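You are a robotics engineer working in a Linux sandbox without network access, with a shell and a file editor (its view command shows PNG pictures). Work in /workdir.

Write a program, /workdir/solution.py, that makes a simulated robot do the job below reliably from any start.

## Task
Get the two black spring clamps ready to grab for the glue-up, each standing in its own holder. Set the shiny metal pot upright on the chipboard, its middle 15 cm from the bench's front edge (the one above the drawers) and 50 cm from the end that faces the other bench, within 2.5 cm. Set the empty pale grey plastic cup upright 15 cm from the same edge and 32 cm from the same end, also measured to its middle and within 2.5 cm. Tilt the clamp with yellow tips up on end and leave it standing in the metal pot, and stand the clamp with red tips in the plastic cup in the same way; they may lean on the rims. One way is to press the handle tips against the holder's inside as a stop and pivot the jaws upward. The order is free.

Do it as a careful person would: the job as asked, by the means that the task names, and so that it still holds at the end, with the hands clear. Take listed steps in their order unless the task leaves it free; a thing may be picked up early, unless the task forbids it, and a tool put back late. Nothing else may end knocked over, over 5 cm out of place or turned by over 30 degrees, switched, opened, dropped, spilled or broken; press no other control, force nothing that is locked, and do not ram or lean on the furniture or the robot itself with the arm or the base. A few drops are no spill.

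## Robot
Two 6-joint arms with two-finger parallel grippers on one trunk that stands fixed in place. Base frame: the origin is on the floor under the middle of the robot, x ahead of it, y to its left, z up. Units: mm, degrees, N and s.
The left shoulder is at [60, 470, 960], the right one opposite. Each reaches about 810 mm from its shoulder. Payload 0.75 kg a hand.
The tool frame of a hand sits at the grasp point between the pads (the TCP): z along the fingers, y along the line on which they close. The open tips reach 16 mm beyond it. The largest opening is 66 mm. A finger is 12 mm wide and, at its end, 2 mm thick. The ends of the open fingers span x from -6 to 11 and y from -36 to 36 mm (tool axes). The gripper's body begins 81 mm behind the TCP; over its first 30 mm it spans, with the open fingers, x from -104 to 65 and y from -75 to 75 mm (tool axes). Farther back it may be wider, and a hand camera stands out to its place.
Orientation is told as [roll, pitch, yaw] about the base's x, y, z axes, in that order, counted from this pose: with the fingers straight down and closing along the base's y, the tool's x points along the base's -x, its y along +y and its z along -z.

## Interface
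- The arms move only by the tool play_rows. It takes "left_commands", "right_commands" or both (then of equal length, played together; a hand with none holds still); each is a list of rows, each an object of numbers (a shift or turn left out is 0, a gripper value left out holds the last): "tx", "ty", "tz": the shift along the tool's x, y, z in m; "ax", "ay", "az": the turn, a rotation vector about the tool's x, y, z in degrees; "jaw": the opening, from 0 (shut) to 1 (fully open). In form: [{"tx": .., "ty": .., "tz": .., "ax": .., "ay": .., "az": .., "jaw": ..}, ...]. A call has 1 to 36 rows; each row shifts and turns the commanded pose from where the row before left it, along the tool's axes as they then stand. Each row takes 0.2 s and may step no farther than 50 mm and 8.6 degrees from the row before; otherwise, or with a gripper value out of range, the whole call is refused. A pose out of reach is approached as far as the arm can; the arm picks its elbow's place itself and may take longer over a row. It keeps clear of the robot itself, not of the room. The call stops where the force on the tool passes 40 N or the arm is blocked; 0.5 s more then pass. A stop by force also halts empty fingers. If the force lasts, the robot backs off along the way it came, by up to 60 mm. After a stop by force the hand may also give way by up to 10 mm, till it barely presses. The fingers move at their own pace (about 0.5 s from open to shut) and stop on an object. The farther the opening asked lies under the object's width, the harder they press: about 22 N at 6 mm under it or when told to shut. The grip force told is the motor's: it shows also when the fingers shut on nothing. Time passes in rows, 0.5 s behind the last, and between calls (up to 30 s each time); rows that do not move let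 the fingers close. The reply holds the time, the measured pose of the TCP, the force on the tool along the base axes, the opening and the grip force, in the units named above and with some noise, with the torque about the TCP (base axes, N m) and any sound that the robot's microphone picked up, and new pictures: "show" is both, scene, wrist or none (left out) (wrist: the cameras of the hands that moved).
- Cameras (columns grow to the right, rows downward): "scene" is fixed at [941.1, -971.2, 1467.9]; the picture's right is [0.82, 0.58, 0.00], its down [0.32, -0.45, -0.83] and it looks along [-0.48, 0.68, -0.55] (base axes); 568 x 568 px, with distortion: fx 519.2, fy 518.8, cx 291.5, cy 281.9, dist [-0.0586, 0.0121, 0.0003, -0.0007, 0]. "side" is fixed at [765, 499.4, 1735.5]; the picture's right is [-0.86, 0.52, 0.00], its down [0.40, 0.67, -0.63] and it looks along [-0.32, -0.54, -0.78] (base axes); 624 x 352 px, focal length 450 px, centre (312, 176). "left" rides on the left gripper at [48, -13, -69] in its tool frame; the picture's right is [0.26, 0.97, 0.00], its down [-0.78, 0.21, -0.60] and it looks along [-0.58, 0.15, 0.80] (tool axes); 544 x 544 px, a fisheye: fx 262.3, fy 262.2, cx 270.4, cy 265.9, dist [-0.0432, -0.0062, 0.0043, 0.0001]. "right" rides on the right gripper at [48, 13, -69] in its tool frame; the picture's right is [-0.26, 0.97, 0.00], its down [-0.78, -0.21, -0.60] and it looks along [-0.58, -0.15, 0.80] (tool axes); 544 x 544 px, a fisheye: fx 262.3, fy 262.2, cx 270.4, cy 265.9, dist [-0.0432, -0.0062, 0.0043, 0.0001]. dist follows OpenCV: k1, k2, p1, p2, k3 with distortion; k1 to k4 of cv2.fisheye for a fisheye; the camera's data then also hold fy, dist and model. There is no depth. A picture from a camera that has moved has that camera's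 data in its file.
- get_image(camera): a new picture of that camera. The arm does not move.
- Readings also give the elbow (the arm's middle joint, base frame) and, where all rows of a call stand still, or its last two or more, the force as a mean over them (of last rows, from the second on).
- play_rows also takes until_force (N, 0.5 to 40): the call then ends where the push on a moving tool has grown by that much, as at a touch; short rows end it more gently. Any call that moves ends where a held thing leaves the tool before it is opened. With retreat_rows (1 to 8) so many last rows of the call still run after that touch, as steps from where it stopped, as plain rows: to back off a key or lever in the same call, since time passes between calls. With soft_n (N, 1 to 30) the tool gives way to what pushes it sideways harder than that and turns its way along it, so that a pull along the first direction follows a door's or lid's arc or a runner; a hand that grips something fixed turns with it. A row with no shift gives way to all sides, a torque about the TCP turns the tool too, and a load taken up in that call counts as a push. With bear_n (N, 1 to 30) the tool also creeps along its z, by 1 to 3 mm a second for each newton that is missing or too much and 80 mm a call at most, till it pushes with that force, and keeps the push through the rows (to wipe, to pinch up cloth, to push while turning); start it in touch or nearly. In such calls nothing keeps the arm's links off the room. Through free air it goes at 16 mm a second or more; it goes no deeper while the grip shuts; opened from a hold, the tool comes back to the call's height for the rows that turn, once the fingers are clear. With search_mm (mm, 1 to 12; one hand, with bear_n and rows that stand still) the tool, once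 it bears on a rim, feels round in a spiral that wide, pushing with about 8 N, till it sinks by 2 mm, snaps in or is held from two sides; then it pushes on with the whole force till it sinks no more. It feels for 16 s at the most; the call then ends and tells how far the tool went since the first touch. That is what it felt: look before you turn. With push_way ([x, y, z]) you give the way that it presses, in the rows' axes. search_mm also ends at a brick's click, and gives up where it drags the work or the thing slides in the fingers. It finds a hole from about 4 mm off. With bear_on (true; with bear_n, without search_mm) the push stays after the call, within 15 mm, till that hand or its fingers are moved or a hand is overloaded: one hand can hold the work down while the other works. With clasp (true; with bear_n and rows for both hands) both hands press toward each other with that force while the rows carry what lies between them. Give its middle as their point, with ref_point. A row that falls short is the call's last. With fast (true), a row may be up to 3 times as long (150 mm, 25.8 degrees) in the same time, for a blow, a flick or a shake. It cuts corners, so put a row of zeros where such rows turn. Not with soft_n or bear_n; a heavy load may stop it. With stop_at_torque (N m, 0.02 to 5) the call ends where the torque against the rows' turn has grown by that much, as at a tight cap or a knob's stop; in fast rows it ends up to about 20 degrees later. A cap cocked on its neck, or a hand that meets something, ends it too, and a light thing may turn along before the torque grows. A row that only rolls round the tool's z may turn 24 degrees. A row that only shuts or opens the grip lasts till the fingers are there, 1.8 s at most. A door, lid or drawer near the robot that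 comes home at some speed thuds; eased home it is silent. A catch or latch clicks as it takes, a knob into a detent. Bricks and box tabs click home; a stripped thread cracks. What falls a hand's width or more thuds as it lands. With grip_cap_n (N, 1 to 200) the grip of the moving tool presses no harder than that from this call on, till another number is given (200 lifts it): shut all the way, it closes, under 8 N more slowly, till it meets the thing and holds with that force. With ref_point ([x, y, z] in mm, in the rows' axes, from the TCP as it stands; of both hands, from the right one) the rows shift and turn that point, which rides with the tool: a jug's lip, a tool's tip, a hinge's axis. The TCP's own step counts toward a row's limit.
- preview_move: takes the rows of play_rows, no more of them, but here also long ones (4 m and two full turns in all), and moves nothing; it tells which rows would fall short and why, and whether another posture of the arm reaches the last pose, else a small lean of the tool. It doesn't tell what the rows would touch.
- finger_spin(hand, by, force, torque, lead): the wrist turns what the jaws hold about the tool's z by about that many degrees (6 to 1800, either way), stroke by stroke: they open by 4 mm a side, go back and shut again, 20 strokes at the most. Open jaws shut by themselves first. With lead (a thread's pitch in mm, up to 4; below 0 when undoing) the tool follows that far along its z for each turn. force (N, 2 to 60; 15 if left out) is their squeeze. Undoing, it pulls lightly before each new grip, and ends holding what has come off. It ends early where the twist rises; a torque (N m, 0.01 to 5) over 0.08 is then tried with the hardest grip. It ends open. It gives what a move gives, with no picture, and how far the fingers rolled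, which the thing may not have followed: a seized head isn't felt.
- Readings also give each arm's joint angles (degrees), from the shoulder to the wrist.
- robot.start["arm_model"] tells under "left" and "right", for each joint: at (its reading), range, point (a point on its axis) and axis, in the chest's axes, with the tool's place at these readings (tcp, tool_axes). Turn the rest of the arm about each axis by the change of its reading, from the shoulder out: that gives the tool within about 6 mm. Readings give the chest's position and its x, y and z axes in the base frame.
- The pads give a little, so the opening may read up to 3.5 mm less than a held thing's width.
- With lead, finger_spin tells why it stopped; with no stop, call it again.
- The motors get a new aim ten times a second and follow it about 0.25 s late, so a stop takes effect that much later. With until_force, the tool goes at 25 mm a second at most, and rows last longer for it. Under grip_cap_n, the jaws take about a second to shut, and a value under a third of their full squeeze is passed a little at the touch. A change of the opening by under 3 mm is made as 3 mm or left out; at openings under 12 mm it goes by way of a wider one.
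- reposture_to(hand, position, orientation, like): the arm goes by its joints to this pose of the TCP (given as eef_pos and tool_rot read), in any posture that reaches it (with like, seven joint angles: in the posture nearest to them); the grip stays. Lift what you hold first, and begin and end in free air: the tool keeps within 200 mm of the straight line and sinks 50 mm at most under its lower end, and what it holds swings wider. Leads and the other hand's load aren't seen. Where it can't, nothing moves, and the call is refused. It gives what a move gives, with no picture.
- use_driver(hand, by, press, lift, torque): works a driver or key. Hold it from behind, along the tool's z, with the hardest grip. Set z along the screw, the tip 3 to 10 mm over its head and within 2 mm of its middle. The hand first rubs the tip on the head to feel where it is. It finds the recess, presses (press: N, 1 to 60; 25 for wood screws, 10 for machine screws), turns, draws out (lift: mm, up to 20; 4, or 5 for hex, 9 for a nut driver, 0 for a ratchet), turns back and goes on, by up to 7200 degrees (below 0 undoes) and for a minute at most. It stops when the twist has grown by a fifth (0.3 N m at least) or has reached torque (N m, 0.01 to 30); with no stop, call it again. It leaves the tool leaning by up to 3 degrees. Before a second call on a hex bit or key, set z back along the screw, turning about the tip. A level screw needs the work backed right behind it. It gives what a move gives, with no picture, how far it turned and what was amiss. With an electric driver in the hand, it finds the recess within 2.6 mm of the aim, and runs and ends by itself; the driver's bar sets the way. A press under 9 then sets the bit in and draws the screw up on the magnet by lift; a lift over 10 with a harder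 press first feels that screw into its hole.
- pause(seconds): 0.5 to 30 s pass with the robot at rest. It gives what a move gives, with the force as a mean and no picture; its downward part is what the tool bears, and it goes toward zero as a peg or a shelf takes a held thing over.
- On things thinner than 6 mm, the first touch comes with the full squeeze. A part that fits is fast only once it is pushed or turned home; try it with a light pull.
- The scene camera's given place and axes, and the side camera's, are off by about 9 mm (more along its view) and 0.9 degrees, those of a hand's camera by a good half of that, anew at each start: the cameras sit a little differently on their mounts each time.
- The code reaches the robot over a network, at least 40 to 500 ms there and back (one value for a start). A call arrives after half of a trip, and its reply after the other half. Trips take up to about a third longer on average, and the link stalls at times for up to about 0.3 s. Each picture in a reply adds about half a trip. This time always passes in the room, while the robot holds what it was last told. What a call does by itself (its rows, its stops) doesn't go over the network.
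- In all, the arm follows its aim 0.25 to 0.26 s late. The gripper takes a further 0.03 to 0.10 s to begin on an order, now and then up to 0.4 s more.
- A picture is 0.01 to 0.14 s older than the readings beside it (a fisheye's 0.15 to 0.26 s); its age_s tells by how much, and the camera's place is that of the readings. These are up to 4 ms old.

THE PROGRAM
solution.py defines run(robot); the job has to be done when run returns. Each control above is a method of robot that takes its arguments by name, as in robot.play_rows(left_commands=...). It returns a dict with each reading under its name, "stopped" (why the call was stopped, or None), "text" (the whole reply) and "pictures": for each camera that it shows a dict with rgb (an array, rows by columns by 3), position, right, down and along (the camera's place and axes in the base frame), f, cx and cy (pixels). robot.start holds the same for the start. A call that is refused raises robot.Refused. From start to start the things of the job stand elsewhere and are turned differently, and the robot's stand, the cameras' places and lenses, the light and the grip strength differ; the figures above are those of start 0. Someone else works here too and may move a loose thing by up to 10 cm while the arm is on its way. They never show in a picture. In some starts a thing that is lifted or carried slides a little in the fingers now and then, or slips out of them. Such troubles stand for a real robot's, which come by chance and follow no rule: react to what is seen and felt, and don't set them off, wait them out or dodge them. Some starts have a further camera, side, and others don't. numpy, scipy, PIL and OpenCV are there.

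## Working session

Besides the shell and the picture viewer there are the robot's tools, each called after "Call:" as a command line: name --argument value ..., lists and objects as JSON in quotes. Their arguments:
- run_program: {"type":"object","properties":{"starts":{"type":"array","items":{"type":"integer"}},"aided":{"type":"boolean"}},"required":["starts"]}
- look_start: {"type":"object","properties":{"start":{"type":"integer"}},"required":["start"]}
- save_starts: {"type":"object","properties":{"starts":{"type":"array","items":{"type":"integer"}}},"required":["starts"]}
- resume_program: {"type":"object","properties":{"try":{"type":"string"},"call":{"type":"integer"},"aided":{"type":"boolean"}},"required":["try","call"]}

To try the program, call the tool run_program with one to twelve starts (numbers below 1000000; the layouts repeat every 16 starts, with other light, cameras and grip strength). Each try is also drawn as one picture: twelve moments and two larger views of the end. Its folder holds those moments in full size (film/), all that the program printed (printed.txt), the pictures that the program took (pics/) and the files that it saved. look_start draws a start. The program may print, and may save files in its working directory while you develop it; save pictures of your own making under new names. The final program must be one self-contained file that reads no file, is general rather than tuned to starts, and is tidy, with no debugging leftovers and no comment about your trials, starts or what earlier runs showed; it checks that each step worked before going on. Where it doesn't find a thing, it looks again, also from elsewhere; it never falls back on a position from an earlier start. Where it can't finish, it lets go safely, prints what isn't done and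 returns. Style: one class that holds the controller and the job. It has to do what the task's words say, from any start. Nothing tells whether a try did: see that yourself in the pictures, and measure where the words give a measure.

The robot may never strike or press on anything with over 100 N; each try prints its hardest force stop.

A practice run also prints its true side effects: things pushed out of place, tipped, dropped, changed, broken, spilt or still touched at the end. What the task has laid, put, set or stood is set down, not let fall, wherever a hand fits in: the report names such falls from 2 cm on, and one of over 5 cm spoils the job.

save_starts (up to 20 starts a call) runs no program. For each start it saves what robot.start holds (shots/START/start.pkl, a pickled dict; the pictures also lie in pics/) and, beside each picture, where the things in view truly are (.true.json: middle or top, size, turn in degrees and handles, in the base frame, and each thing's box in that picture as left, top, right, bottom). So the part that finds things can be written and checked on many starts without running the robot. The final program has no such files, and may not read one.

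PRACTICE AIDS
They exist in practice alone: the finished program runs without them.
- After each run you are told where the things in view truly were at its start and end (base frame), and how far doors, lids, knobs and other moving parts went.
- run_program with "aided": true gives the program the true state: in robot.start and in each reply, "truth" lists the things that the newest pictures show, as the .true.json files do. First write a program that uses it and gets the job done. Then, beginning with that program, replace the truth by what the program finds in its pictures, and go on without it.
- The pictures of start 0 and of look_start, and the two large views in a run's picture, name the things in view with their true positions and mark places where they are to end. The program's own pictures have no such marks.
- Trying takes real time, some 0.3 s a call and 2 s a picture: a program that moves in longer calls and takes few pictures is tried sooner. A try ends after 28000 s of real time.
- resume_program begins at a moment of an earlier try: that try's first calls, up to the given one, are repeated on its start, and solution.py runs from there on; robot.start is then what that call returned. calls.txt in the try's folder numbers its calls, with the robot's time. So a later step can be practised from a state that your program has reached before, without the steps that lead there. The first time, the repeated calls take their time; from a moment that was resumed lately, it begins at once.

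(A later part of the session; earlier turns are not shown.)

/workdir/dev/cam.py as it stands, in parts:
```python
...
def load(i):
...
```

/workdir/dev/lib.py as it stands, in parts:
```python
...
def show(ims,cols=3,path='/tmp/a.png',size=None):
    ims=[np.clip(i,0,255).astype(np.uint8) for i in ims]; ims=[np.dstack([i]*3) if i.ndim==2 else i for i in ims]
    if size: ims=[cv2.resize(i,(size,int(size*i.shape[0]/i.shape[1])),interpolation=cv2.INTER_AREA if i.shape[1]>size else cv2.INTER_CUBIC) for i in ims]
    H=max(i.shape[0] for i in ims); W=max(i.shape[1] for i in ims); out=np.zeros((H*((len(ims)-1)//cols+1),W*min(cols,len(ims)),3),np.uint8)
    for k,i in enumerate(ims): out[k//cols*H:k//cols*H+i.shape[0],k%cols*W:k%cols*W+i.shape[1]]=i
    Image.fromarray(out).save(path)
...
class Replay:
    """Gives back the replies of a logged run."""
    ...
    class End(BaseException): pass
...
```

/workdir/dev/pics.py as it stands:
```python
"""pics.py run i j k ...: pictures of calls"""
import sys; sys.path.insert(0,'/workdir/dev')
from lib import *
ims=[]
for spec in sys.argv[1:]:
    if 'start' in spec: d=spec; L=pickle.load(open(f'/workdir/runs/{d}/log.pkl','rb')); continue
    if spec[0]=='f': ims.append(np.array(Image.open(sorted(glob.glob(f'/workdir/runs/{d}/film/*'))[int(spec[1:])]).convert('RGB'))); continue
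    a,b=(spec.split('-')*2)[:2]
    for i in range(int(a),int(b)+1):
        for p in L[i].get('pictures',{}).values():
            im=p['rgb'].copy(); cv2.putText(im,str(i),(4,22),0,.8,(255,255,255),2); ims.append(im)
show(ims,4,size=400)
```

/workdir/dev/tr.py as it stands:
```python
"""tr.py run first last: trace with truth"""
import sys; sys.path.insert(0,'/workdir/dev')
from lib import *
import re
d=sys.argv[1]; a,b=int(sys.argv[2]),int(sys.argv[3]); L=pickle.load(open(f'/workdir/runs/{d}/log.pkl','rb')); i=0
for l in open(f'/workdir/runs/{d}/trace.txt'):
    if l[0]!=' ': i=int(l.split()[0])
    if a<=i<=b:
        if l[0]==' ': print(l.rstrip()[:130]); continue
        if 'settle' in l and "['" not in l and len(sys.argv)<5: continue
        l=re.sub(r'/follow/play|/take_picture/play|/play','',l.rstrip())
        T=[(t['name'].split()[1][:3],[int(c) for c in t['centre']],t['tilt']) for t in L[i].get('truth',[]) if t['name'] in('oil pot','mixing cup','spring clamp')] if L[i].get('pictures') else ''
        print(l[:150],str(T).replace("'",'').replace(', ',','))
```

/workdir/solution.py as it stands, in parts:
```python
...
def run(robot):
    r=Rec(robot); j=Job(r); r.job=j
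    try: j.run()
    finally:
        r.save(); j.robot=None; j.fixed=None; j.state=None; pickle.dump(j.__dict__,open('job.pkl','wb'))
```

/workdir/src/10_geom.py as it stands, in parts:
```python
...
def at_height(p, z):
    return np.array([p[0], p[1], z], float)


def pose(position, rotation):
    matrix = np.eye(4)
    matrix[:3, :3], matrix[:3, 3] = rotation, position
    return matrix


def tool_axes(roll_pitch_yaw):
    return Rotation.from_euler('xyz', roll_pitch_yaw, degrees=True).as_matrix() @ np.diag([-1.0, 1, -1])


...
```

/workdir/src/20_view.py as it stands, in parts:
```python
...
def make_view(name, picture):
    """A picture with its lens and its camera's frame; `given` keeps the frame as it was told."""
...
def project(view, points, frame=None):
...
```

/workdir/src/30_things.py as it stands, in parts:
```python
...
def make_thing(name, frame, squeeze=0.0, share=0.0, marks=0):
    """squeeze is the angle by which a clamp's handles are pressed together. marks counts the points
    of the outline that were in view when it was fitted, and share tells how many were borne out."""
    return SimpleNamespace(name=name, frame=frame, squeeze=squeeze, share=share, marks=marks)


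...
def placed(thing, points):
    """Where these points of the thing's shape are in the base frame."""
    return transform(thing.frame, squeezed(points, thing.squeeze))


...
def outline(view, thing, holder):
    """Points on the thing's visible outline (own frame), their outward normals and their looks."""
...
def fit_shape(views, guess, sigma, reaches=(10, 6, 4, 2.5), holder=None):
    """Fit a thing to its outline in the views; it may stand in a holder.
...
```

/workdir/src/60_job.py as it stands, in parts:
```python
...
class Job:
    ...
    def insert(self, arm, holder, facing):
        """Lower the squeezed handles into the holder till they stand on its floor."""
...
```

View /workdir/runs/014_start19/film.png

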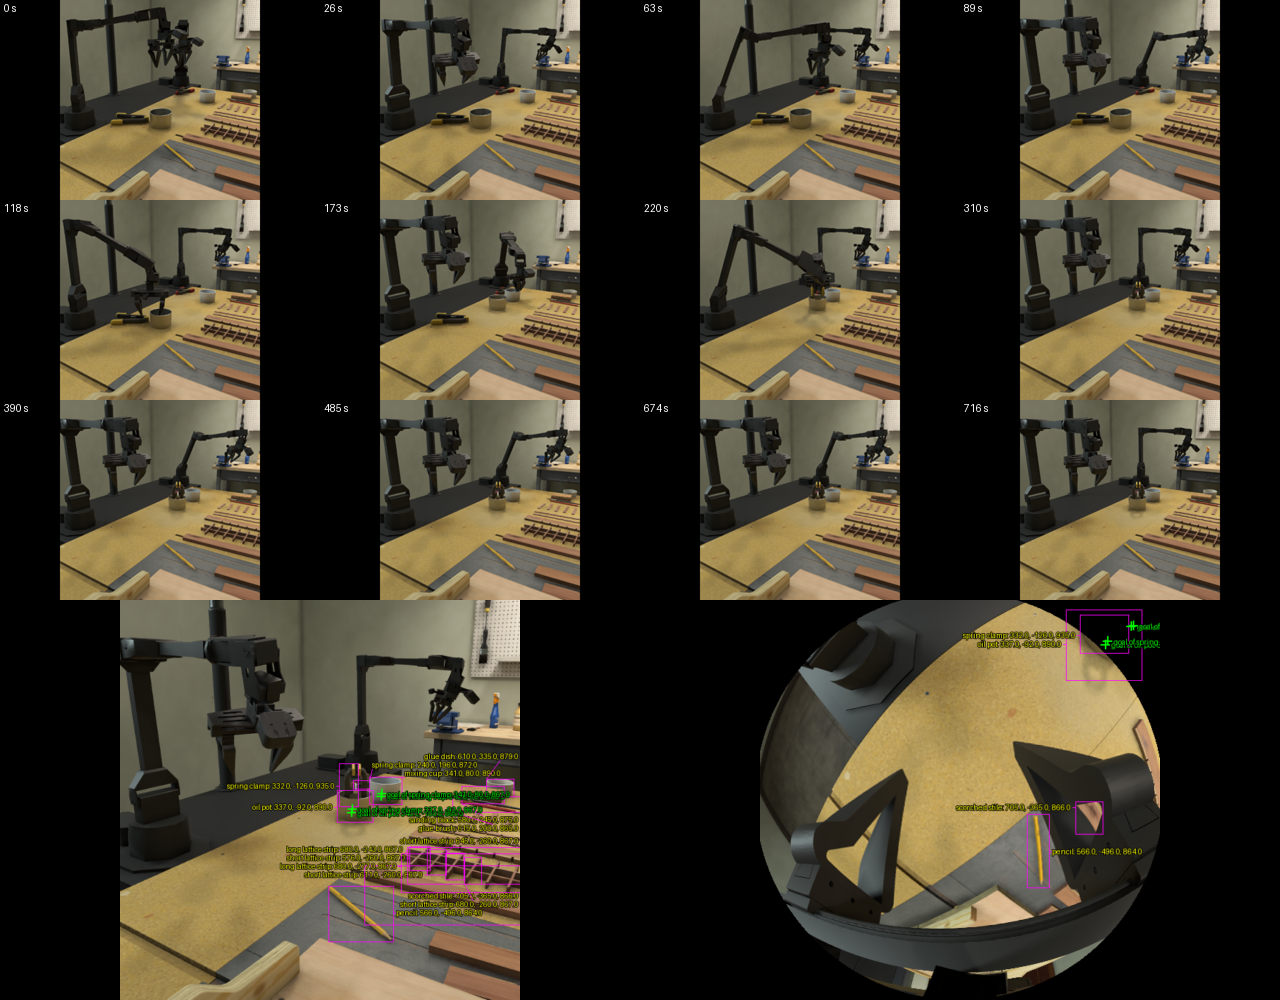

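```bash
cd /workdir; export OMP_NUM_THREADS=1 OPENBLAS_NUM_THREADS=1; cat > dev/lean.py <<'E'
import sys; sys.path.insert(0,'/workdir/dev')
from lib import *
for d in sorted(glob.glob(f'/workdir/runs/{sys.argv[1]}*_*')):
    L=pickle.load(open(d+'/log.pkl','rb'))
    for i,e in enumerate(L):
        if 'release' in e.get('stack',[]) and 'stand_clamp' in e['stack'] and 'set_down' not in e['stack'] and 'shift_clamp' not in e['stack']:
            h='left' if 'left_commands' in e['kw'] else 'right'
            R=tool_axes(e[h+'_tool_rot'])
            print(d[-11:],i,h,'point',R[:,2].round(2),'close',R[:,1].round(2))
            for k in range(i-2,min(i+5,len(L))):
                p=np.array(L[k][h+'_eef_pos'])
                T=[t for t in L[k].get('truth',[]) if t['name'] in('oil pot','mixing cup','spring clamp') and np.hypot(*(np.array(t['centre'][:2])-p[:2]))<90]
                print('   ',k,p,L[k][h+'_grip_width'],L[k][h+'_wrist_force'],[(t['name'][:3],t['centre'],t['tilt']) for t in T])
E
python dev/lean.py 014_start19; python dev/lean.py 014; python - <<'E'
import pickle
L=pickle.load(open('/workdir/runs/014_start19/log.pkl','rb'))
print([t for t in L[100]['truth'] if t['name']=='spring clamp'])
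E
```

```text
014_start16 111 right point [-0.02  0.92 -0.4 ] close [-1.   -0.02 -0.  ]
    109 [ 436.2 -150.   932.9] 52.6 [1.0, -1.6, 6.2] [('oil', [442.0, -150.0, 890.0], 0), ('spr', [421.0, -151.0, 941.0], 94)]
    110 [ 439.  -148.1  933.1] 52.6 [0.7, -1.5, 14.0] [('oil', [442.0, -150.0, 890.0], 0), ('spr', [423.0, -149.0, 941.0], 95)]
    111 [ 439.7 -147.8  932.4] 65.6 [0.9, -0.7, 12.5] [('oil', [444.0, -150.0, 891.0], 1), ('spr', [421.0, -151.0, 940.0], 97)]
    112 [ 434.5 -157.3  937.5] 65.6 [14.9, 7.1, -6.4] [('oil', [439.0, -152.0, 890.0], 0), ('spr', [417.0, -157.0, 940.0], 99)]
    113 [ 431.3 -221.5 1012.3] 65.6 [-0.8, 1.5, -9.6] [('oil', [439.0, -152.0, 890.0], 0), ('spr', [417.0, -162.0, 939.0], 103)]
    114 [ 431.1 -221.6 1012.9] 65.6 [0.9, 3.1, -9.2] [('oil', [439.0, -152.0, 890.0], 0), ('spr', [417.0, -163.0, 939.0], 103)]
    115 [ 336.1 -477.9 1069.7] 65.6 [2.0, -0.4, -8.5] []
014_start16 144 left point [-0.21 -0.9  -0.38] close [ 0.98 -0.22 -0.02]
    142 [451.6  36.1 943.1] 53.2 [5.7, -1.8, 7.2] [('mix', [440.0, 30.0, 890.0], 0), ('spr', [462.0, 23.0, 941.0], 91)]
    143 [452.7  34.8 942.4] 53.2 [-0.3, 0.8, 13.5] [('mix', [440.0, 30.0, 890.0], 0), ('spr', [462.0, 21.0, 941.0], 91)]
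    144 [452.8  34.5 941.9] 65.6 [-4.1, 2.3, 12.6] [('mix', [445.0, 29.0, 890.0], 1), ('spr', [465.0, 21.0, 941.0], 91)]
    145 [451.4  43.6 943.9] 66.0 [17.6, -11.9, -4.3] [('mix', [444.0, 37.0, 890.0], 0), ('spr', [464.0, 32.0, 940.0], 93)]
    146 [ 470.4  106.2 1027.9] 66.0 [10.8, -3.2, -5.0] [('mix', [443.0, 40.0, 890.0], 0), ('spr', [464.0, 34.0, 940.0], 93)]
    147 [ 470.8  106.2 1028.4] 66.0 [9.5, -3.9, -5.5] [('mix', [443.0, 40.0, 890.0], 0), ('spr', [464.0, 34.0, 940.0], 93)]
    148 [ 343.4  466.6 1067.8] 66.0 [15.8, 1.0, 4.3] []
014_start18 107 right point [-0.44  0.82 -0.37] close [-0.88 -0.47  0.02]
    105 [ 397.6 -103.7  938.2] 52.7 [1.9, 1.2, 6.3] [('oil', [391.0, -98.0, 890.0], 0), ('spr', [373.0, -107.0, 941.0], 93)]
    106 [ 399.1 -103.2  937.7] 52.5 [1.8, -2.9, 14.8] [('oil', [391.0, -98.0, 890.0], 0), ('spr', [374.0, -106.0, 941.0], 94)]
    107 [ 399.2 -103.1  937.9] 65.7 [-7.4, -3.0, 0.0] [('oil', [393.0, -97.0, 890.0], 0), ('spr', [375.0, -108.0, 940.0], 95)]
    108 [ 399.8 -113.5  941.5] 65.7 [-2.2, 1.3, -8.2] [('oil', [392.0, -103.0, 890.0], 0), ('spr', [375.0, -116.0, 940.0], 97)]
    109 [ 433.9 -168.7 1021.9] 65.7 [-1.4, 1.4, -7.6] [('oil', [392.0, -103.0, 890.0], 0), ('spr', [377.0, -121.0, 939.0], 101)]
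    110 [ 434.  -168.5 1023.3] 65.7 [-0.4, 1.2, -7.4] [('oil', [392.0, -103.0, 890.0], 0), ('spr', [378.0, -122.0, 939.0], 102)]
    111 [ 335.4 -469.3 1067.8] 65.7 [14.3, -0.6, 3.6] []
014_start19 97 right point [-0.45  0.79 -0.41] close [-0.86 -0.51 -0.04]
    95 [338.7 -96.6 930.2] 52.9 [2.2, 0.7, 7.1] [('oil', [338.0, -92.0, 890.0], 0), ('spr', [321.0, -102.0, 941.0], 92)]
    96 [339.7 -95.3 929.8] 52.9 [2.6, -1.4, 12.5] [('oil', [338.0, -92.0, 890.0], 0), ('spr', [322.0, -100.0, 941.0], 93)]
    97 [339.8 -94.9 930.5] 65.8 [-4.6, -1.0, 0.8] [('oil', [340.0, -89.0, 890.0], 0), ('spr', [326.0, -108.0, 940.0], 100)]
    98 [ 339.3 -104.7  934.6] 65.8 [-0.2, 3.2, -9.1] [('oil', [337.0, -92.0, 890.0], 0), ('spr', [332.0, -126.0, 935.0], 114)]
    99 [ 374.2 -159.3 1012.9] 65.8 [-0.5, 2.0, -8.7] [('oil', [337.0, -92.0, 890.0], 0), ('spr', [332.0, -126.0, 935.0], 114)]
    100 [ 374.5 -159.8 1013.4] 65.8 [0.0, 1.7, -8.0] [('oil', [337.0, -92.0, 890.0], 0), ('spr', [332.0, -126.0, 935.0], 114)]
    101 [ 340.9 -468.5 1068.6] 65.8 [12.7, -0.2, 1.5] []
014_start22 122 right point [-0.42  0.8  -0.43] close [-0.88 -0.47 -0.01]
    120 [ 446.  -104.9  939.2] 52.9 [3.0, -0.2, 6.5] [('oil', [438.0, -100.0, 890.0], 0), ('spr', [422.0, -109.0, 941.0], 92)]
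    121 [ 446.6 -103.5  938.8] 52.9 [2.2, -1.8, 13.4] [('oil', [439.0, -99.0, 890.0], 0), ('spr', [423.0, -107.0, 941.0], 92)]
    122 [ 446.9 -102.9  939.4] 65.9 [-4.1, -2.2, 0.1] [('oil', [442.0, -96.0, 890.0], 0), ('spr', [423.0, -107.0, 940.0], 93)]
    123 [ 451.  -113.6  944.1] 65.9 [2.6, 1.5, -7.7] [('oil', [442.0, -98.0, 890.0], 0), ('spr', [422.0, -108.0, 940.0], 93)]
    124 [ 480.1 -169.4 1024.6] 65.9 [0.1, 1.3, -7.4] [('oil', [442.0, -98.0, 890.0], 0), ('spr', [422.0, -108.0, 940.0], 93)]
    125 [ 480.4 -169.5 1025.9] 65.9 [-0.3, -0.1, -7.5] [('oil', [442.0, -98.0, 890.0], 0), ('spr', [422.0, -108.0, 940.0], 93)]
    126 [ 335.3 -471.2 1069.2] 65.9 [13.9, -0.7, 2.2] []
014_start22 165 left point [ 0.09 -0.94 -0.32] close [1.   0.08 0.03]
    163 [442.   91.4 934. ] 52.6 [3.4, -0.5, 5.1] [('mix', [439.0, 85.0, 890.0], 0), ('spr', [461.0, 82.0, 941.0], 91)]
    164 [442.6  91.1 933.6] 52.6 [-2.7, 2.7, 11.4] [('mix', [439.0, 83.0, 890.0], 0), ('spr', [461.0, 82.0, 941.0], 92)]
    165 [442.5  90.9 933.9] 65.5 [-1.3, -0.5, -0.2] [('mix', [442.0, 79.0, 890.0], 0), ('spr', [464.0, 83.0, 940.0], 93)]
    166 [439.5  99.8 937.7] 65.5 [14.1, -8.8, -7.7] [('mix', [440.0, 84.0, 890.0], 0), ('spr', [461.0, 90.0, 940.0], 94)]
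    167 [ 435.5  166.9 1012.1] 65.5 [13.8, -6.2, -4.1] [('mix', [440.0, 84.0, 890.0], 0), ('spr', [461.0, 90.0, 940.0], 94)]
    168 [ 435.3  167.1 1012.1] 65.5 [13.0, -4.9, -4.1] [('mix', [440.0, 84.0, 890.0], 0), ('spr', [461.0, 90.0, 940.0], 94)]
    169 [ 398.8  191.4 1062.1] 65.5 [-15.9, 12.3, -10.5] []
014_start23 106 right point [-0.43  0.78 -0.45] close [-0.86 -0.5  -0.05]
    104 [386.3 -99.8 931.4] 53.5 [-2.4, -0.3, 0.0] [('oil', [390.0, -98.0, 890.0], 0), ('spr', [370.0, -106.0, 941.0], 91)]
    105 [387.9 -98.3 931. ] 53.5 [-9.9, -4.6, 12.5] [('oil', [391.0, -97.0, 890.0], 0), ('spr', [371.0, -104.0, 941.0], 91)]
    106 [387.9 -98.2 931.1] 66.1 [-2.3, -1.4, -0.2] [('oil', [391.0, -96.0, 890.0], 0), ('spr', [374.0, -109.0, 940.0], 94)]
    107 [ 390.9 -108.9  935.5] 66.1 [-2.4, 0.0, -7.1] [('oil', [389.0, -99.0, 890.0], 0), ('spr', [378.0, -121.0, 939.0], 103)]
    108 [ 421.4 -163.  1014.8] 66.1 [-0.2, 0.6, -7.3] [('oil', [389.0, -99.0, 890.0], 0), ('spr', [382.0, -127.0, 937.0], 109)]
    109 [ 421.4 -163.1 1015.1] 66.1 [-0.6, 0.7, -6.8] [('oil', [389.0, -99.0, 890.0], 0), ('spr', [383.0, -129.0, 936.0], 110)]
    110 [ 335.9 -473.1 1061.7] 66.1 [14.3, -0.7, 3.5] []
014_start26 106 right point [ 0.82  0.39 -0.41] close [-0.43  0.9   0.01]
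    104 [ 348.8 -109.8  934.5] 52.5 [2.1, 1.5, 7.6] [('oil', [339.0, -98.0, 890.0], 0), ('spr', [328.0, -79.0, 941.0], 92)]
    105 [ 351.1 -108.6  934.4] 52.5 [-0.7, -1.9, 14.4] [('oil', [339.0, -98.0, 890.0], 0), ('spr', [330.0, -78.0, 941.0], 91)]
    106 [ 351.  -108.1  933.7] 64.9 [1.5, 0.9, 12.9] [('oil', [338.0, -95.0, 890.0], 0), ('spr', [328.0, -76.0, 940.0], 92)]
    107 [ 343.4 -114.6  940.5] 65.5 [6.0, 12.4, -8.9] [('oil', [335.0, -99.0, 890.0], 0), ('spr', [323.0, -81.0, 940.0], 93)]
    108 [ 284.9 -145.9 1014.3] 65.5 [5.7, 13.0, -2.9] [('oil', [335.0, -99.0, 890.0], 0), ('spr', [323.0, -81.0, 940.0], 93)]
    109 [ 284.7 -146.3 1014.3] 65.5 [5.4, 12.5, -4.6] [('oil', [335.0, -99.0, 890.0], 0), ('spr', [323.0, -81.0, 940.0], 93)]
    110 [ 339.6 -463.1 1049.7] 65.5 [-13.3, 1.3, -7.8] []
014_start26 146 left point [-0.24 -0.92 -0.32] close [ 0.97 -0.25 -0.03]
    144 [342.   87.  931.2] 52.7 [-0.8, -0.1, 6.4] [('mix', [340.0, 81.0, 890.0], 0), ('spr', [360.0, 73.0, 941.0], 91)]
    145 [342.8  85.7 930.6] 52.7 [-10.3, 7.4, 13.9] [('mix', [340.0, 80.0, 890.0], 0), ('spr', [360.0, 72.0, 941.0], 92)]
    146 [342.9  85.4 930.9] 65.6 [-2.0, 0.9, 0.3] [('mix', [343.0, 81.0, 890.0], 0), ('spr', [364.0, 75.0, 940.0], 95)]
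    147 [344.   94.2 936.9] 65.7 [8.1, -6.5, -7.3] [('mix', [343.0, 84.0, 890.0], 0), ('spr', [365.0, 81.0, 940.0], 97)]
    148 [ 362.9  158.6 1007.7] 65.7 [-0.8, -1.6, -8.2] [('mix', [343.0, 84.0, 890.0], 0), ('spr', [366.0, 86.0, 939.0], 101)]
    149 [ 363.1  158.7 1008.1] 65.7 [-0.4, -0.9, -7.9] [('mix', [343.0, 84.0, 890.0], 0), ('spr', [367.0, 87.0, 939.0], 102)]
    150 [ 397.6  187.8 1061.2] 65.7 [-14.3, 9.5, -8.2] []
014_start28 78 right point [-0.25  0.88 -0.4 ] close [-0.96 -0.27 -0.  ]
    76 [401.4 -99.9 945. ] 52.4 [0.5, 0.2, 3.5] [('oil', [389.0, -96.0, 890.0], 0), ('spr', [370.0, -100.0, 941.0], 91)]
    77 [403.8 -99.7 944.2] 52.4 [0.5, 0.1, 12.2] [('oil', [390.0, -94.0, 890.0], 0), ('spr', [372.0, -99.0, 941.0], 93)]
    78 [ 404.1 -100.   942.5] 66.0 [3.6, 1.9, 11.2] [('oil', [392.0, -94.0, 890.0], 0), ('spr', [372.0, -100.0, 941.0], 91)]
    79 [ 403.6 -109.4  947.9] 66.0 [7.8, 5.8, -7.6] [('oil', [390.0, -101.0, 890.0], 0), ('spr', [370.0, -108.0, 941.0], 92)]
    80 [ 424.8 -167.4 1029.9] 66.0 [2.9, 2.5, -7.9] [('oil', [390.0, -101.0, 890.0], 0), ('spr', [370.0, -108.0, 941.0], 92)]
    81 [ 424.5 -168.1 1031. ] 66.0 [1.4, 1.8, -7.5] [('oil', [390.0, -101.0, 890.0], 0), ('spr', [370.0, -108.0, 941.0], 92)]
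    82 [ 342.1 -464.7 1070.5] 66.0 [11.3, 0.7, 0.7] []
014_start28 116 left point [-0.43 -0.8  -0.41] close [ 0.88 -0.47  0.  ]
    114 [395.1  75.  934.1] 52.6 [2.6, -0.2, 5.7] [('mix', [390.0, 74.0, 890.0], 0), ('spr', [407.0, 61.0, 941.0], 91)]
    115 [395.8  73.6 933.9] 52.6 [-4.2, 4.7, 12.4] [('mix', [390.0, 72.0, 890.0], 0), ('spr', [407.0, 60.0, 941.0], 92)]
    116 [395.7  73.3 934.6] 65.6 [-5.6, 3.1, -0.7] [('mix', [393.0, 70.0, 890.0], 0), ('spr', [410.0, 58.0, 940.0], 93)]
    117 [397.2  82.1 938.7] 65.6 [-0.9, -2.2, -8.5] [('mix', [390.0, 73.0, 890.0], 0), ('spr', [408.0, 62.0, 940.0], 94)]
    118 [ 432.4  137.  1019.6] 65.6 [0.4, -1.8, -8.4] [('mix', [390.0, 73.0, 890.0], 0), ('spr', [408.0, 62.0, 940.0], 94)]
    119 [ 432.5  136.9 1020.4] 65.6 [1.8, -2.9, -7.9] [('mix', [390.0, 73.0, 890.0], 0), ('spr', [408.0, 62.0, 940.0], 94)]
    120 [ 340.7  471.5 1066.1] 65.6 [11.1, 0.9, 0.8] []
[{'name': 'spring clamp', 'centre': [332.0, -126.0, 935.0], 'size': [152.0, 43.0, 23.0], 'yaw': -66.0, 'tilt': 114, 'foot_top_z': [860.0, 1009.0], 'handles': [[345.0, -101.0, 902.0]]}, {'name': 'spring clamp', 'centre': [240.0, 196.0, 872.0], 'size': [152.0, 43.0, 23.0], 'yaw': -95.0, 'tilt': 2, 'foot_top_z': [859.0, 885.0], 'handles': [[222.0, 235.0, 872.0]]}]
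```

```bash
cd /workdir; export OMP_NUM_THREADS=1 OPENBLAS_NUM_THREADS=1; python dev/tr.py 014_start26 66 92 all | cut -c1-250; grep "^76 " runs/014_start26/trace.txt; python dev/pics.py 014_start26 66-90
```

```text
66 152.5 set_down/move r n=10 [289.2, -319.4, 948.8] F=[-0.4, -0.2, -9.9] w=66.0 
67 153.4 locate/look r n=1 [289.4, -319.4, 949.2] F=[1.1, 1.3, -9.1] w=66.0 [(pot,[339,-98,890],0),(cup,[340,81,890],0),(cla,[312,-321,873],2),(cla,[238,251,872],2)]
   confirm yellow [ 291.3 -317.9  874. ] [-0.8  0.8  1.3 -2.4 -0.2  0. ] 0.0 0.87 283 (247, 249, array([-0.3, -0.1,  0.2,  0.2,  0
68 160.6 travel/go r n=28 [282.6, -324.2, 948.8] F=[10.0, 5.1, 1.9] w=66.0 
69 161.5 locate/look r n=1 [282.5, -324.3, 948.7] F=[9.8, 4.9, 1.5] w=66.0 [(pot,[339,-98,890],0),(cup,[340,81,890],0),(cla,[312,-321,873],2),(cla,[238,251,872],2)]
   confirm yellow [ 291.4 -318.   873.4] [ 0.1 -0.1 -0.6  1.1  1.1  0.1] 0.0 0.83 277 (229, 232, array([ 0.5, -1.1,  0. ,  0. ,  0
70 163.8 pick/move r n=5 [283.3, -322.2, 912.3] F=[1.3, 0.9, 8.1] w=66.0 
71 164.8 locate/look r n=1 [283.2, -322.2, 911.9] F=[0.5, 0.9, 7.4] w=66.0 [(pot,[339,-98,890],0),(cup,[340,81,890],0),(cla,[312,-321,873],2),(cla,[238,251,872],2)]
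   confirm yellow [ 291.4 -318.2  873.1] [-0.  -0.2 -0.3 -0.  -1.2  0.1] -0.0 0.75 350 (166, 169, array([ 0.5, -0.5, -0.3,  0.1,  
72 166.2 settle/move r n=1 [284.1, -325.0, 910.9] F=[11.5, 4.5, -1.7] w=66.0 
73 168.0 settle/move r n=5 [285.1, -322.5, 878.9] F=[0.2, 1.4, 7.7] w=66.0 
74 168.9 settle/move r n=1 [285.7, -324.1, 877.9] F=[13.8, 1.5, -2.8] w=66.0 
75 169.8 locate/look r n=1 [285.6, -324.2, 877.9] F=[13.0, 2.0, -3.9] w=66.0 [(pot,[339,-98,890],0),(cup,[340,81,890],0),(cla,[312,-321,873],2),(cla,[238,251,872],2)]
   confirm yellow [ 291.2 -318.3  873.1] [-0.2 -0.1  0.  -0.3 -0.5 -0.1] 0.0 0.73 436 (98, 101, array([ 0.3,  0.3,  0.1, -0. ,  0.
76 172.0 settle/move r n=4 [292.8, -307.6, 876.1] F=[-0.8, 1.0, 2.5] w=66.0  ['stopped in row 4 (right hand): the force on the tool passed its limit a 
77 174.3 recover/move r n=8 [289.6, -311.1, 931.8] F=[2.0, 1.0, -10.9] w=66.0 
78 176.3 travel/go r n=6 [285.2, -325.1, 950.5] F=[7.7, 3.1, -4.7] w=66.0 
79 177.2 locate/look r n=1 [285.2, -325.1, 950.6] F=[7.1, 3.2, -4.6] w=66.0 [(pot,[339,-98,890],0),(cup,[340,81,890],0),(cla,[311,-319,873],2),(cla,[238,251,872],2)]
   confirm yellow [ 290.2 -316.9  873.3] [-1.   1.5  0.2  0.1  1.2  1.1] 0.0 0.84 273 (246, 253, array([-0.3, -0.5,  0.5, -0. ,  0
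80 179.7 pick/move r n=5 [282.9, -323.8, 911.5] F=[0.3, -0.3, 7.2] w=66.0 
81 180.6 locate/look r n=1 [282.5, -324.2, 911.0] F=[-1.0, -0.8, 6.8] w=66.0 [(pot,[339,-98,890],0),(cup,[340,81,890],0),(cla,[311,-319,873],2),(cla,[238,251,872],2)]
   confirm yellow [ 290.3 -317.   873.2] [ 0.1 -0.1 -0.1  0.2 -0.5  0.1] 0.0 0.76 350 (156, 164, array([ 0.2, -0.5, -0.8, -0. ,  0
82 182.0 settle/move r n=1 [283.4, -323.9, 912.5] F=[12.7, 5.1, 0.2] w=66.0 
83 183.7 settle/move r n=5 [285.1, -323.2, 879.9] F=[2.2, 0.9, 7.5] w=66.0 
84 184.7 locate/look r n=1 [284.8, -323.2, 879.0] F=[-0.9, 0.4, 6.6] w=66.0 [(pot,[339,-98,890],0),(cup,[340,81,890],0),(cla,[311,-319,873],2),(cla,[238,251,872],2)]
   confirm yellow [ 290.2 -317.1  873.1] [-0.1 -0.1 -0.1 -0.2 -0.6 -0.1] 0.0 0.71 431 (99, 107, array([0.2, 0. , 0.2, 0.1, 0. , 0.
85 186.7 settle/move r n=4 [297.0, -301.2, 876.1] F=[-11.6, -10.9, 6.5] w=66.0 
86 187.6 settle/move r n=1 [298.0, -299.5, 876.5] F=[-10.2, -6.1, 0.7] w=66.0 
87 189.1 stand_clamp/pick/set_jaws r n=3 [298.9, -298.2, 876.8] F=[-11.8, -3.6, -0.2] w=52.5 
88 190.0 check_load/look r n=1 [299.1, -298.1, 876.9] F=[-8.2, -2.5, 2.7] w=52.5 [(pot,[339,-98,890],0),(cup,[340,81,890],0),(cla,[311,-315,874],2),(cla,[238,251,872],2)]
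   load [-0.6 -1.   0.9  1.4 -0.6  0.6] [-29.3   0.1  -2.2] 22.3 0.7 425 32.6
89 196.9 travel/go r n=30 [352.2, -112.5, 995.9] F=[0.7, 2.9, 5.6] w=52.5 
90 197.8 check_load/look r n=1 [352.5, -112.5, 995.3] F=[0.3, 1.8, 5.1] w=52.5 [(pot,[339,-98,890],0),(cup,[340,81,890],0),(cla,[332,-81,1004],91),(cla,[238,251,872],2)]
   load [ 0.5  0.4  0.  -0.3  0.5  0.9] [-29.3  -0.   -1.8] 22.6 0.85 421 32.9
   confirm pot [338.  -97.8 860.2] [-2.5  1.6  0.   0.  -0.  -0. ] -0.0 1.0 60
91 198.9 settle/move r n=1 [349.6, -111.8, 988.0] F=[1.7, 1.0, 5.3] w=52.5 
92 199.8 settle/move r n=1 [348.6, -112.2, 986.3] F=[5.7, 7.8, -3.8] w=52.5 
76 172.0 settle/move/follow/play r n=4 [292.8, -307.6, 876.1] F=[-0.8, 1.0, 2.5] w=66.0  ['stopped in row 4 (right hand): the force on the tool passed its limit at 40 N (the readings are from after the stop); the commanded pose is now the me']
```

View /tmp/a.png

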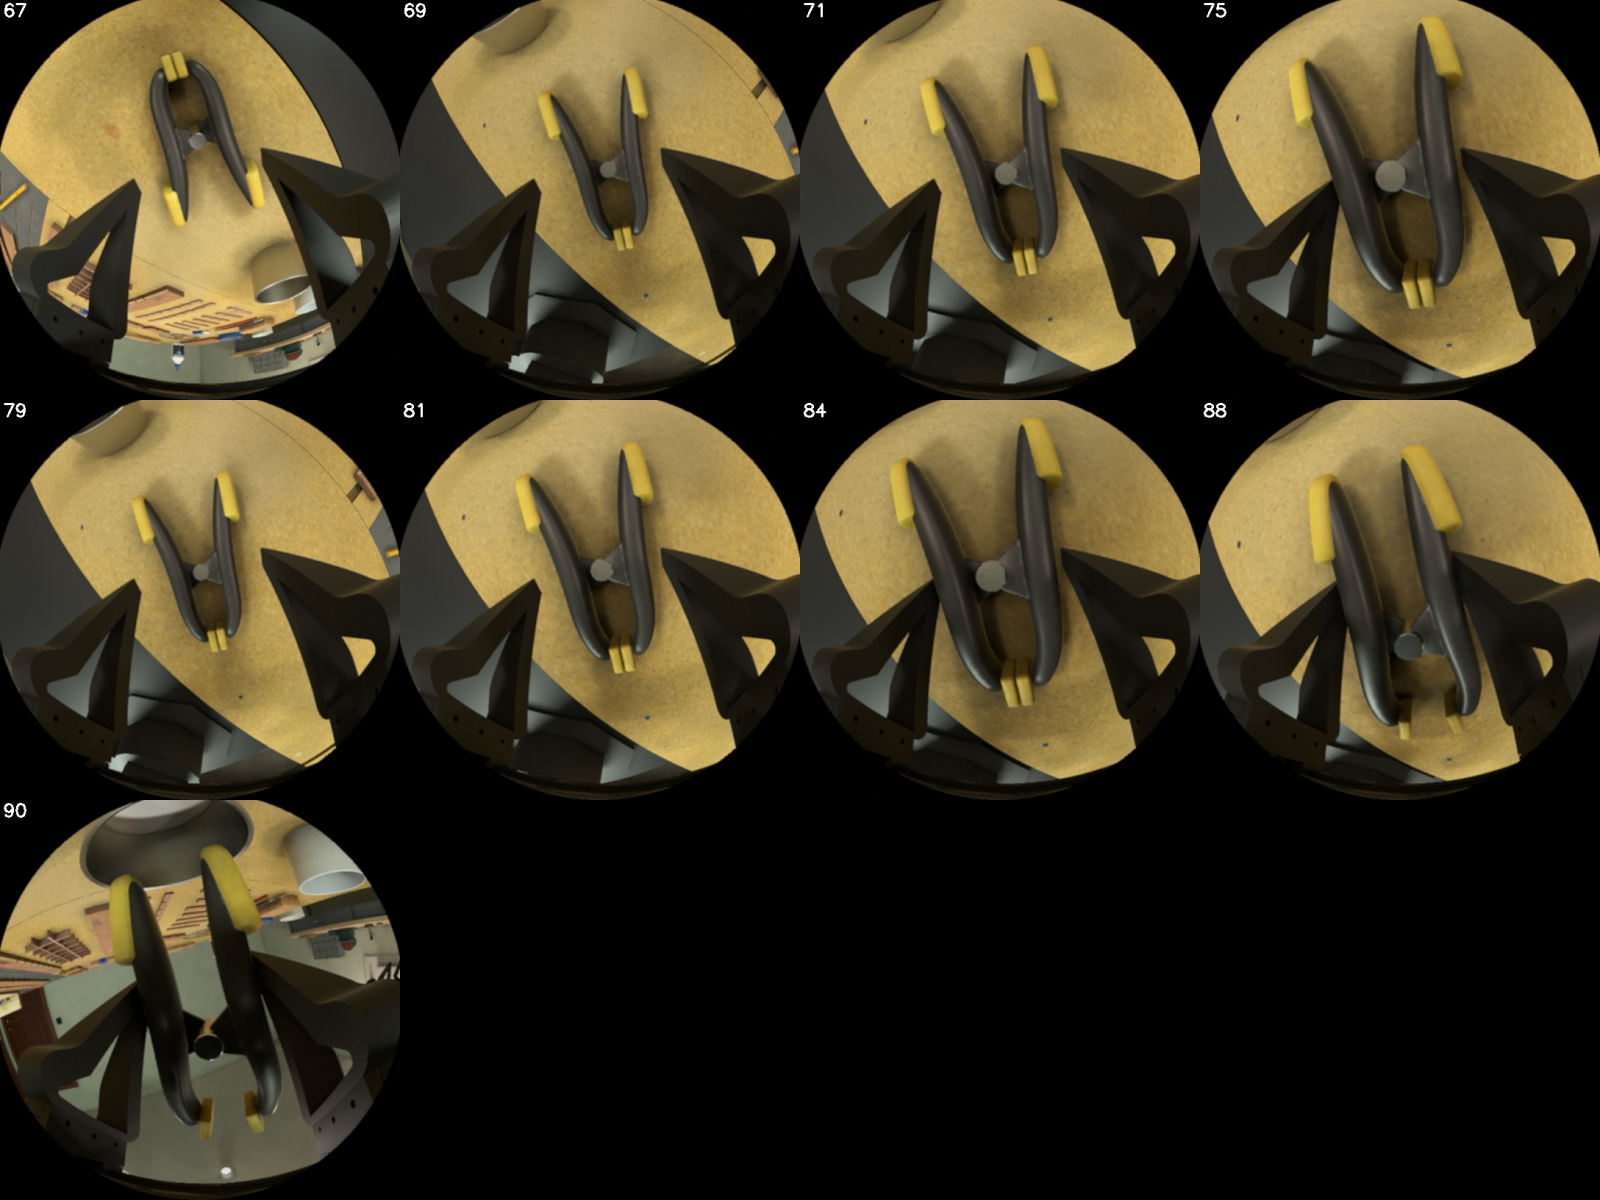

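```bash
cd /workdir; export OMP_NUM_THREADS=1 OPENBLAS_NUM_THREADS=1; mkdir -p cases; cat > dev/collect.py <<'E'
import sys; sys.path.insert(0,'/workdir/dev')
from lib import *
import copy,os,io,contextlib
for d in sys.argv[1:]:
    r=Replay(d); r.note=lambda *a:None; j=Job(r); cases=[]; conf=j.confirm
    def confirm(name,views):
        v=copy.copy(views[0]); v.clear=v.clear.copy(); v.looks=None; v.rgb=v.rgb.astype(np.uint8)
        c=dict(run=d,call=r.i,name=name,view=v,things=copy.deepcopy(j.things),truth=r.L[r.i].get('truth'),stack=r.L[r.i]['stack'])
        c['ok']=conf(name,views); cases.append(c); return c['ok']
    j.confirm=confirm
    def scan(*a): raise Replay.End()
    if 0: j.scan=scan
    try:
        with contextlib.redirect_stdout(io.StringIO()): j.run()
    except Replay.End as e: print(e)
    except Exception as e: print('exc',e)
    pickle.dump(cases,open(f'/workdir/cases/{d}.pkl','wb')); print(d,len(cases),[ (c['call'],c['name']) for c in cases if not c['ok']],flush=True)
E
(timeout 560 python dev/collect.py 014_start30 014_start18 014_start16 014_start19 > /tmp/c1.txt &  timeout 560 python dev/collect.py 014_start22 014_start23 014_start26 014_start28 > /tmp/c2.txt; wait); cat /tmp/c1.txt /tmp/c2.txt
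```

```text
014_start30 13 [(34, 'cup'), (72, 'pot')]
014_start18 26 [(115, 'red'), (135, 'cup')]
014_start16 28 [(19, 'pot')]
014_start19 15 [(51, 'cup'), (100, 'yellow')]
014_start22 26 [(168, 'cup')]
014_start23 18 [(109, 'yellow')]
014_start26 29 [(149, 'cup')]
014_start28 22 []
```

```bash
cd /workdir; export OMP_NUM_THREADS=1 OPENBLAS_NUM_THREADS=1; cat >> dev/lib.py <<'E'
def revive(v):
    rgb=v.rgb.astype(np.float32); n=make_view(v.name,dict(rgb=rgb,right=v.frame[:3,0],down=v.frame[:3,1],along=v.frame[:3,2],position=v.frame[:3,3],model='fisheye' if v.fisheye else '',f=v.focal[0],fy=v.focal[1],cx=v.centre[0],cy=v.centre[1],dist=v.dist)); n.clear=v.clear.copy(); return n
def drawn(v,things,holder=None,txt=''):
    im=v.rgb.copy(); im[v.clear==0]*=.75
    for t in things:
        p,n,l=outline(v,t,holder if t.name in CLAMPS else None)
        for q in project(v,placed(t,p)): cv2.circle(im,(int(round(q[0])),int(round(q[1]))),1,(0,255,0) if t.name in HOLDERS else (0,255,255),-1)
    cv2.putText(im,txt,(4,22),0,.7,(255,255,255),2); return im
E
cat > /tmp/t.py <<'E'
import sys; sys.path.insert(0,'/workdir/dev')
from lib import *
ims=[]
for d,call,name in [('30',72,'pot'),('18',135,'cup'),('22',168,'cup'),('26',149,'cup'),('19',100,'yellow'),('22',125,'pot')]:
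    for c in pickle.load(open(f'/workdir/cases/014_start{d}.pkl','rb')):
        if c['call']==call and c['name']==name:
            v=revive(c['view']); old=c['things'][name]
            t=fit_shape([v],make_thing(name,pose(at_height(old.frame[:3,3],860),np.eye(3))),UPRIGHT,(16,10,6,4,2.5)) if name in HOLDERS else old
            ims.append(drawn(v,[t],c['things'].get('pot'),f'{d} {call} {t.share:.2f} {t.marks}'))
show(ims,3)
E
python /tmp/t.py
```

```text
(no output)
```

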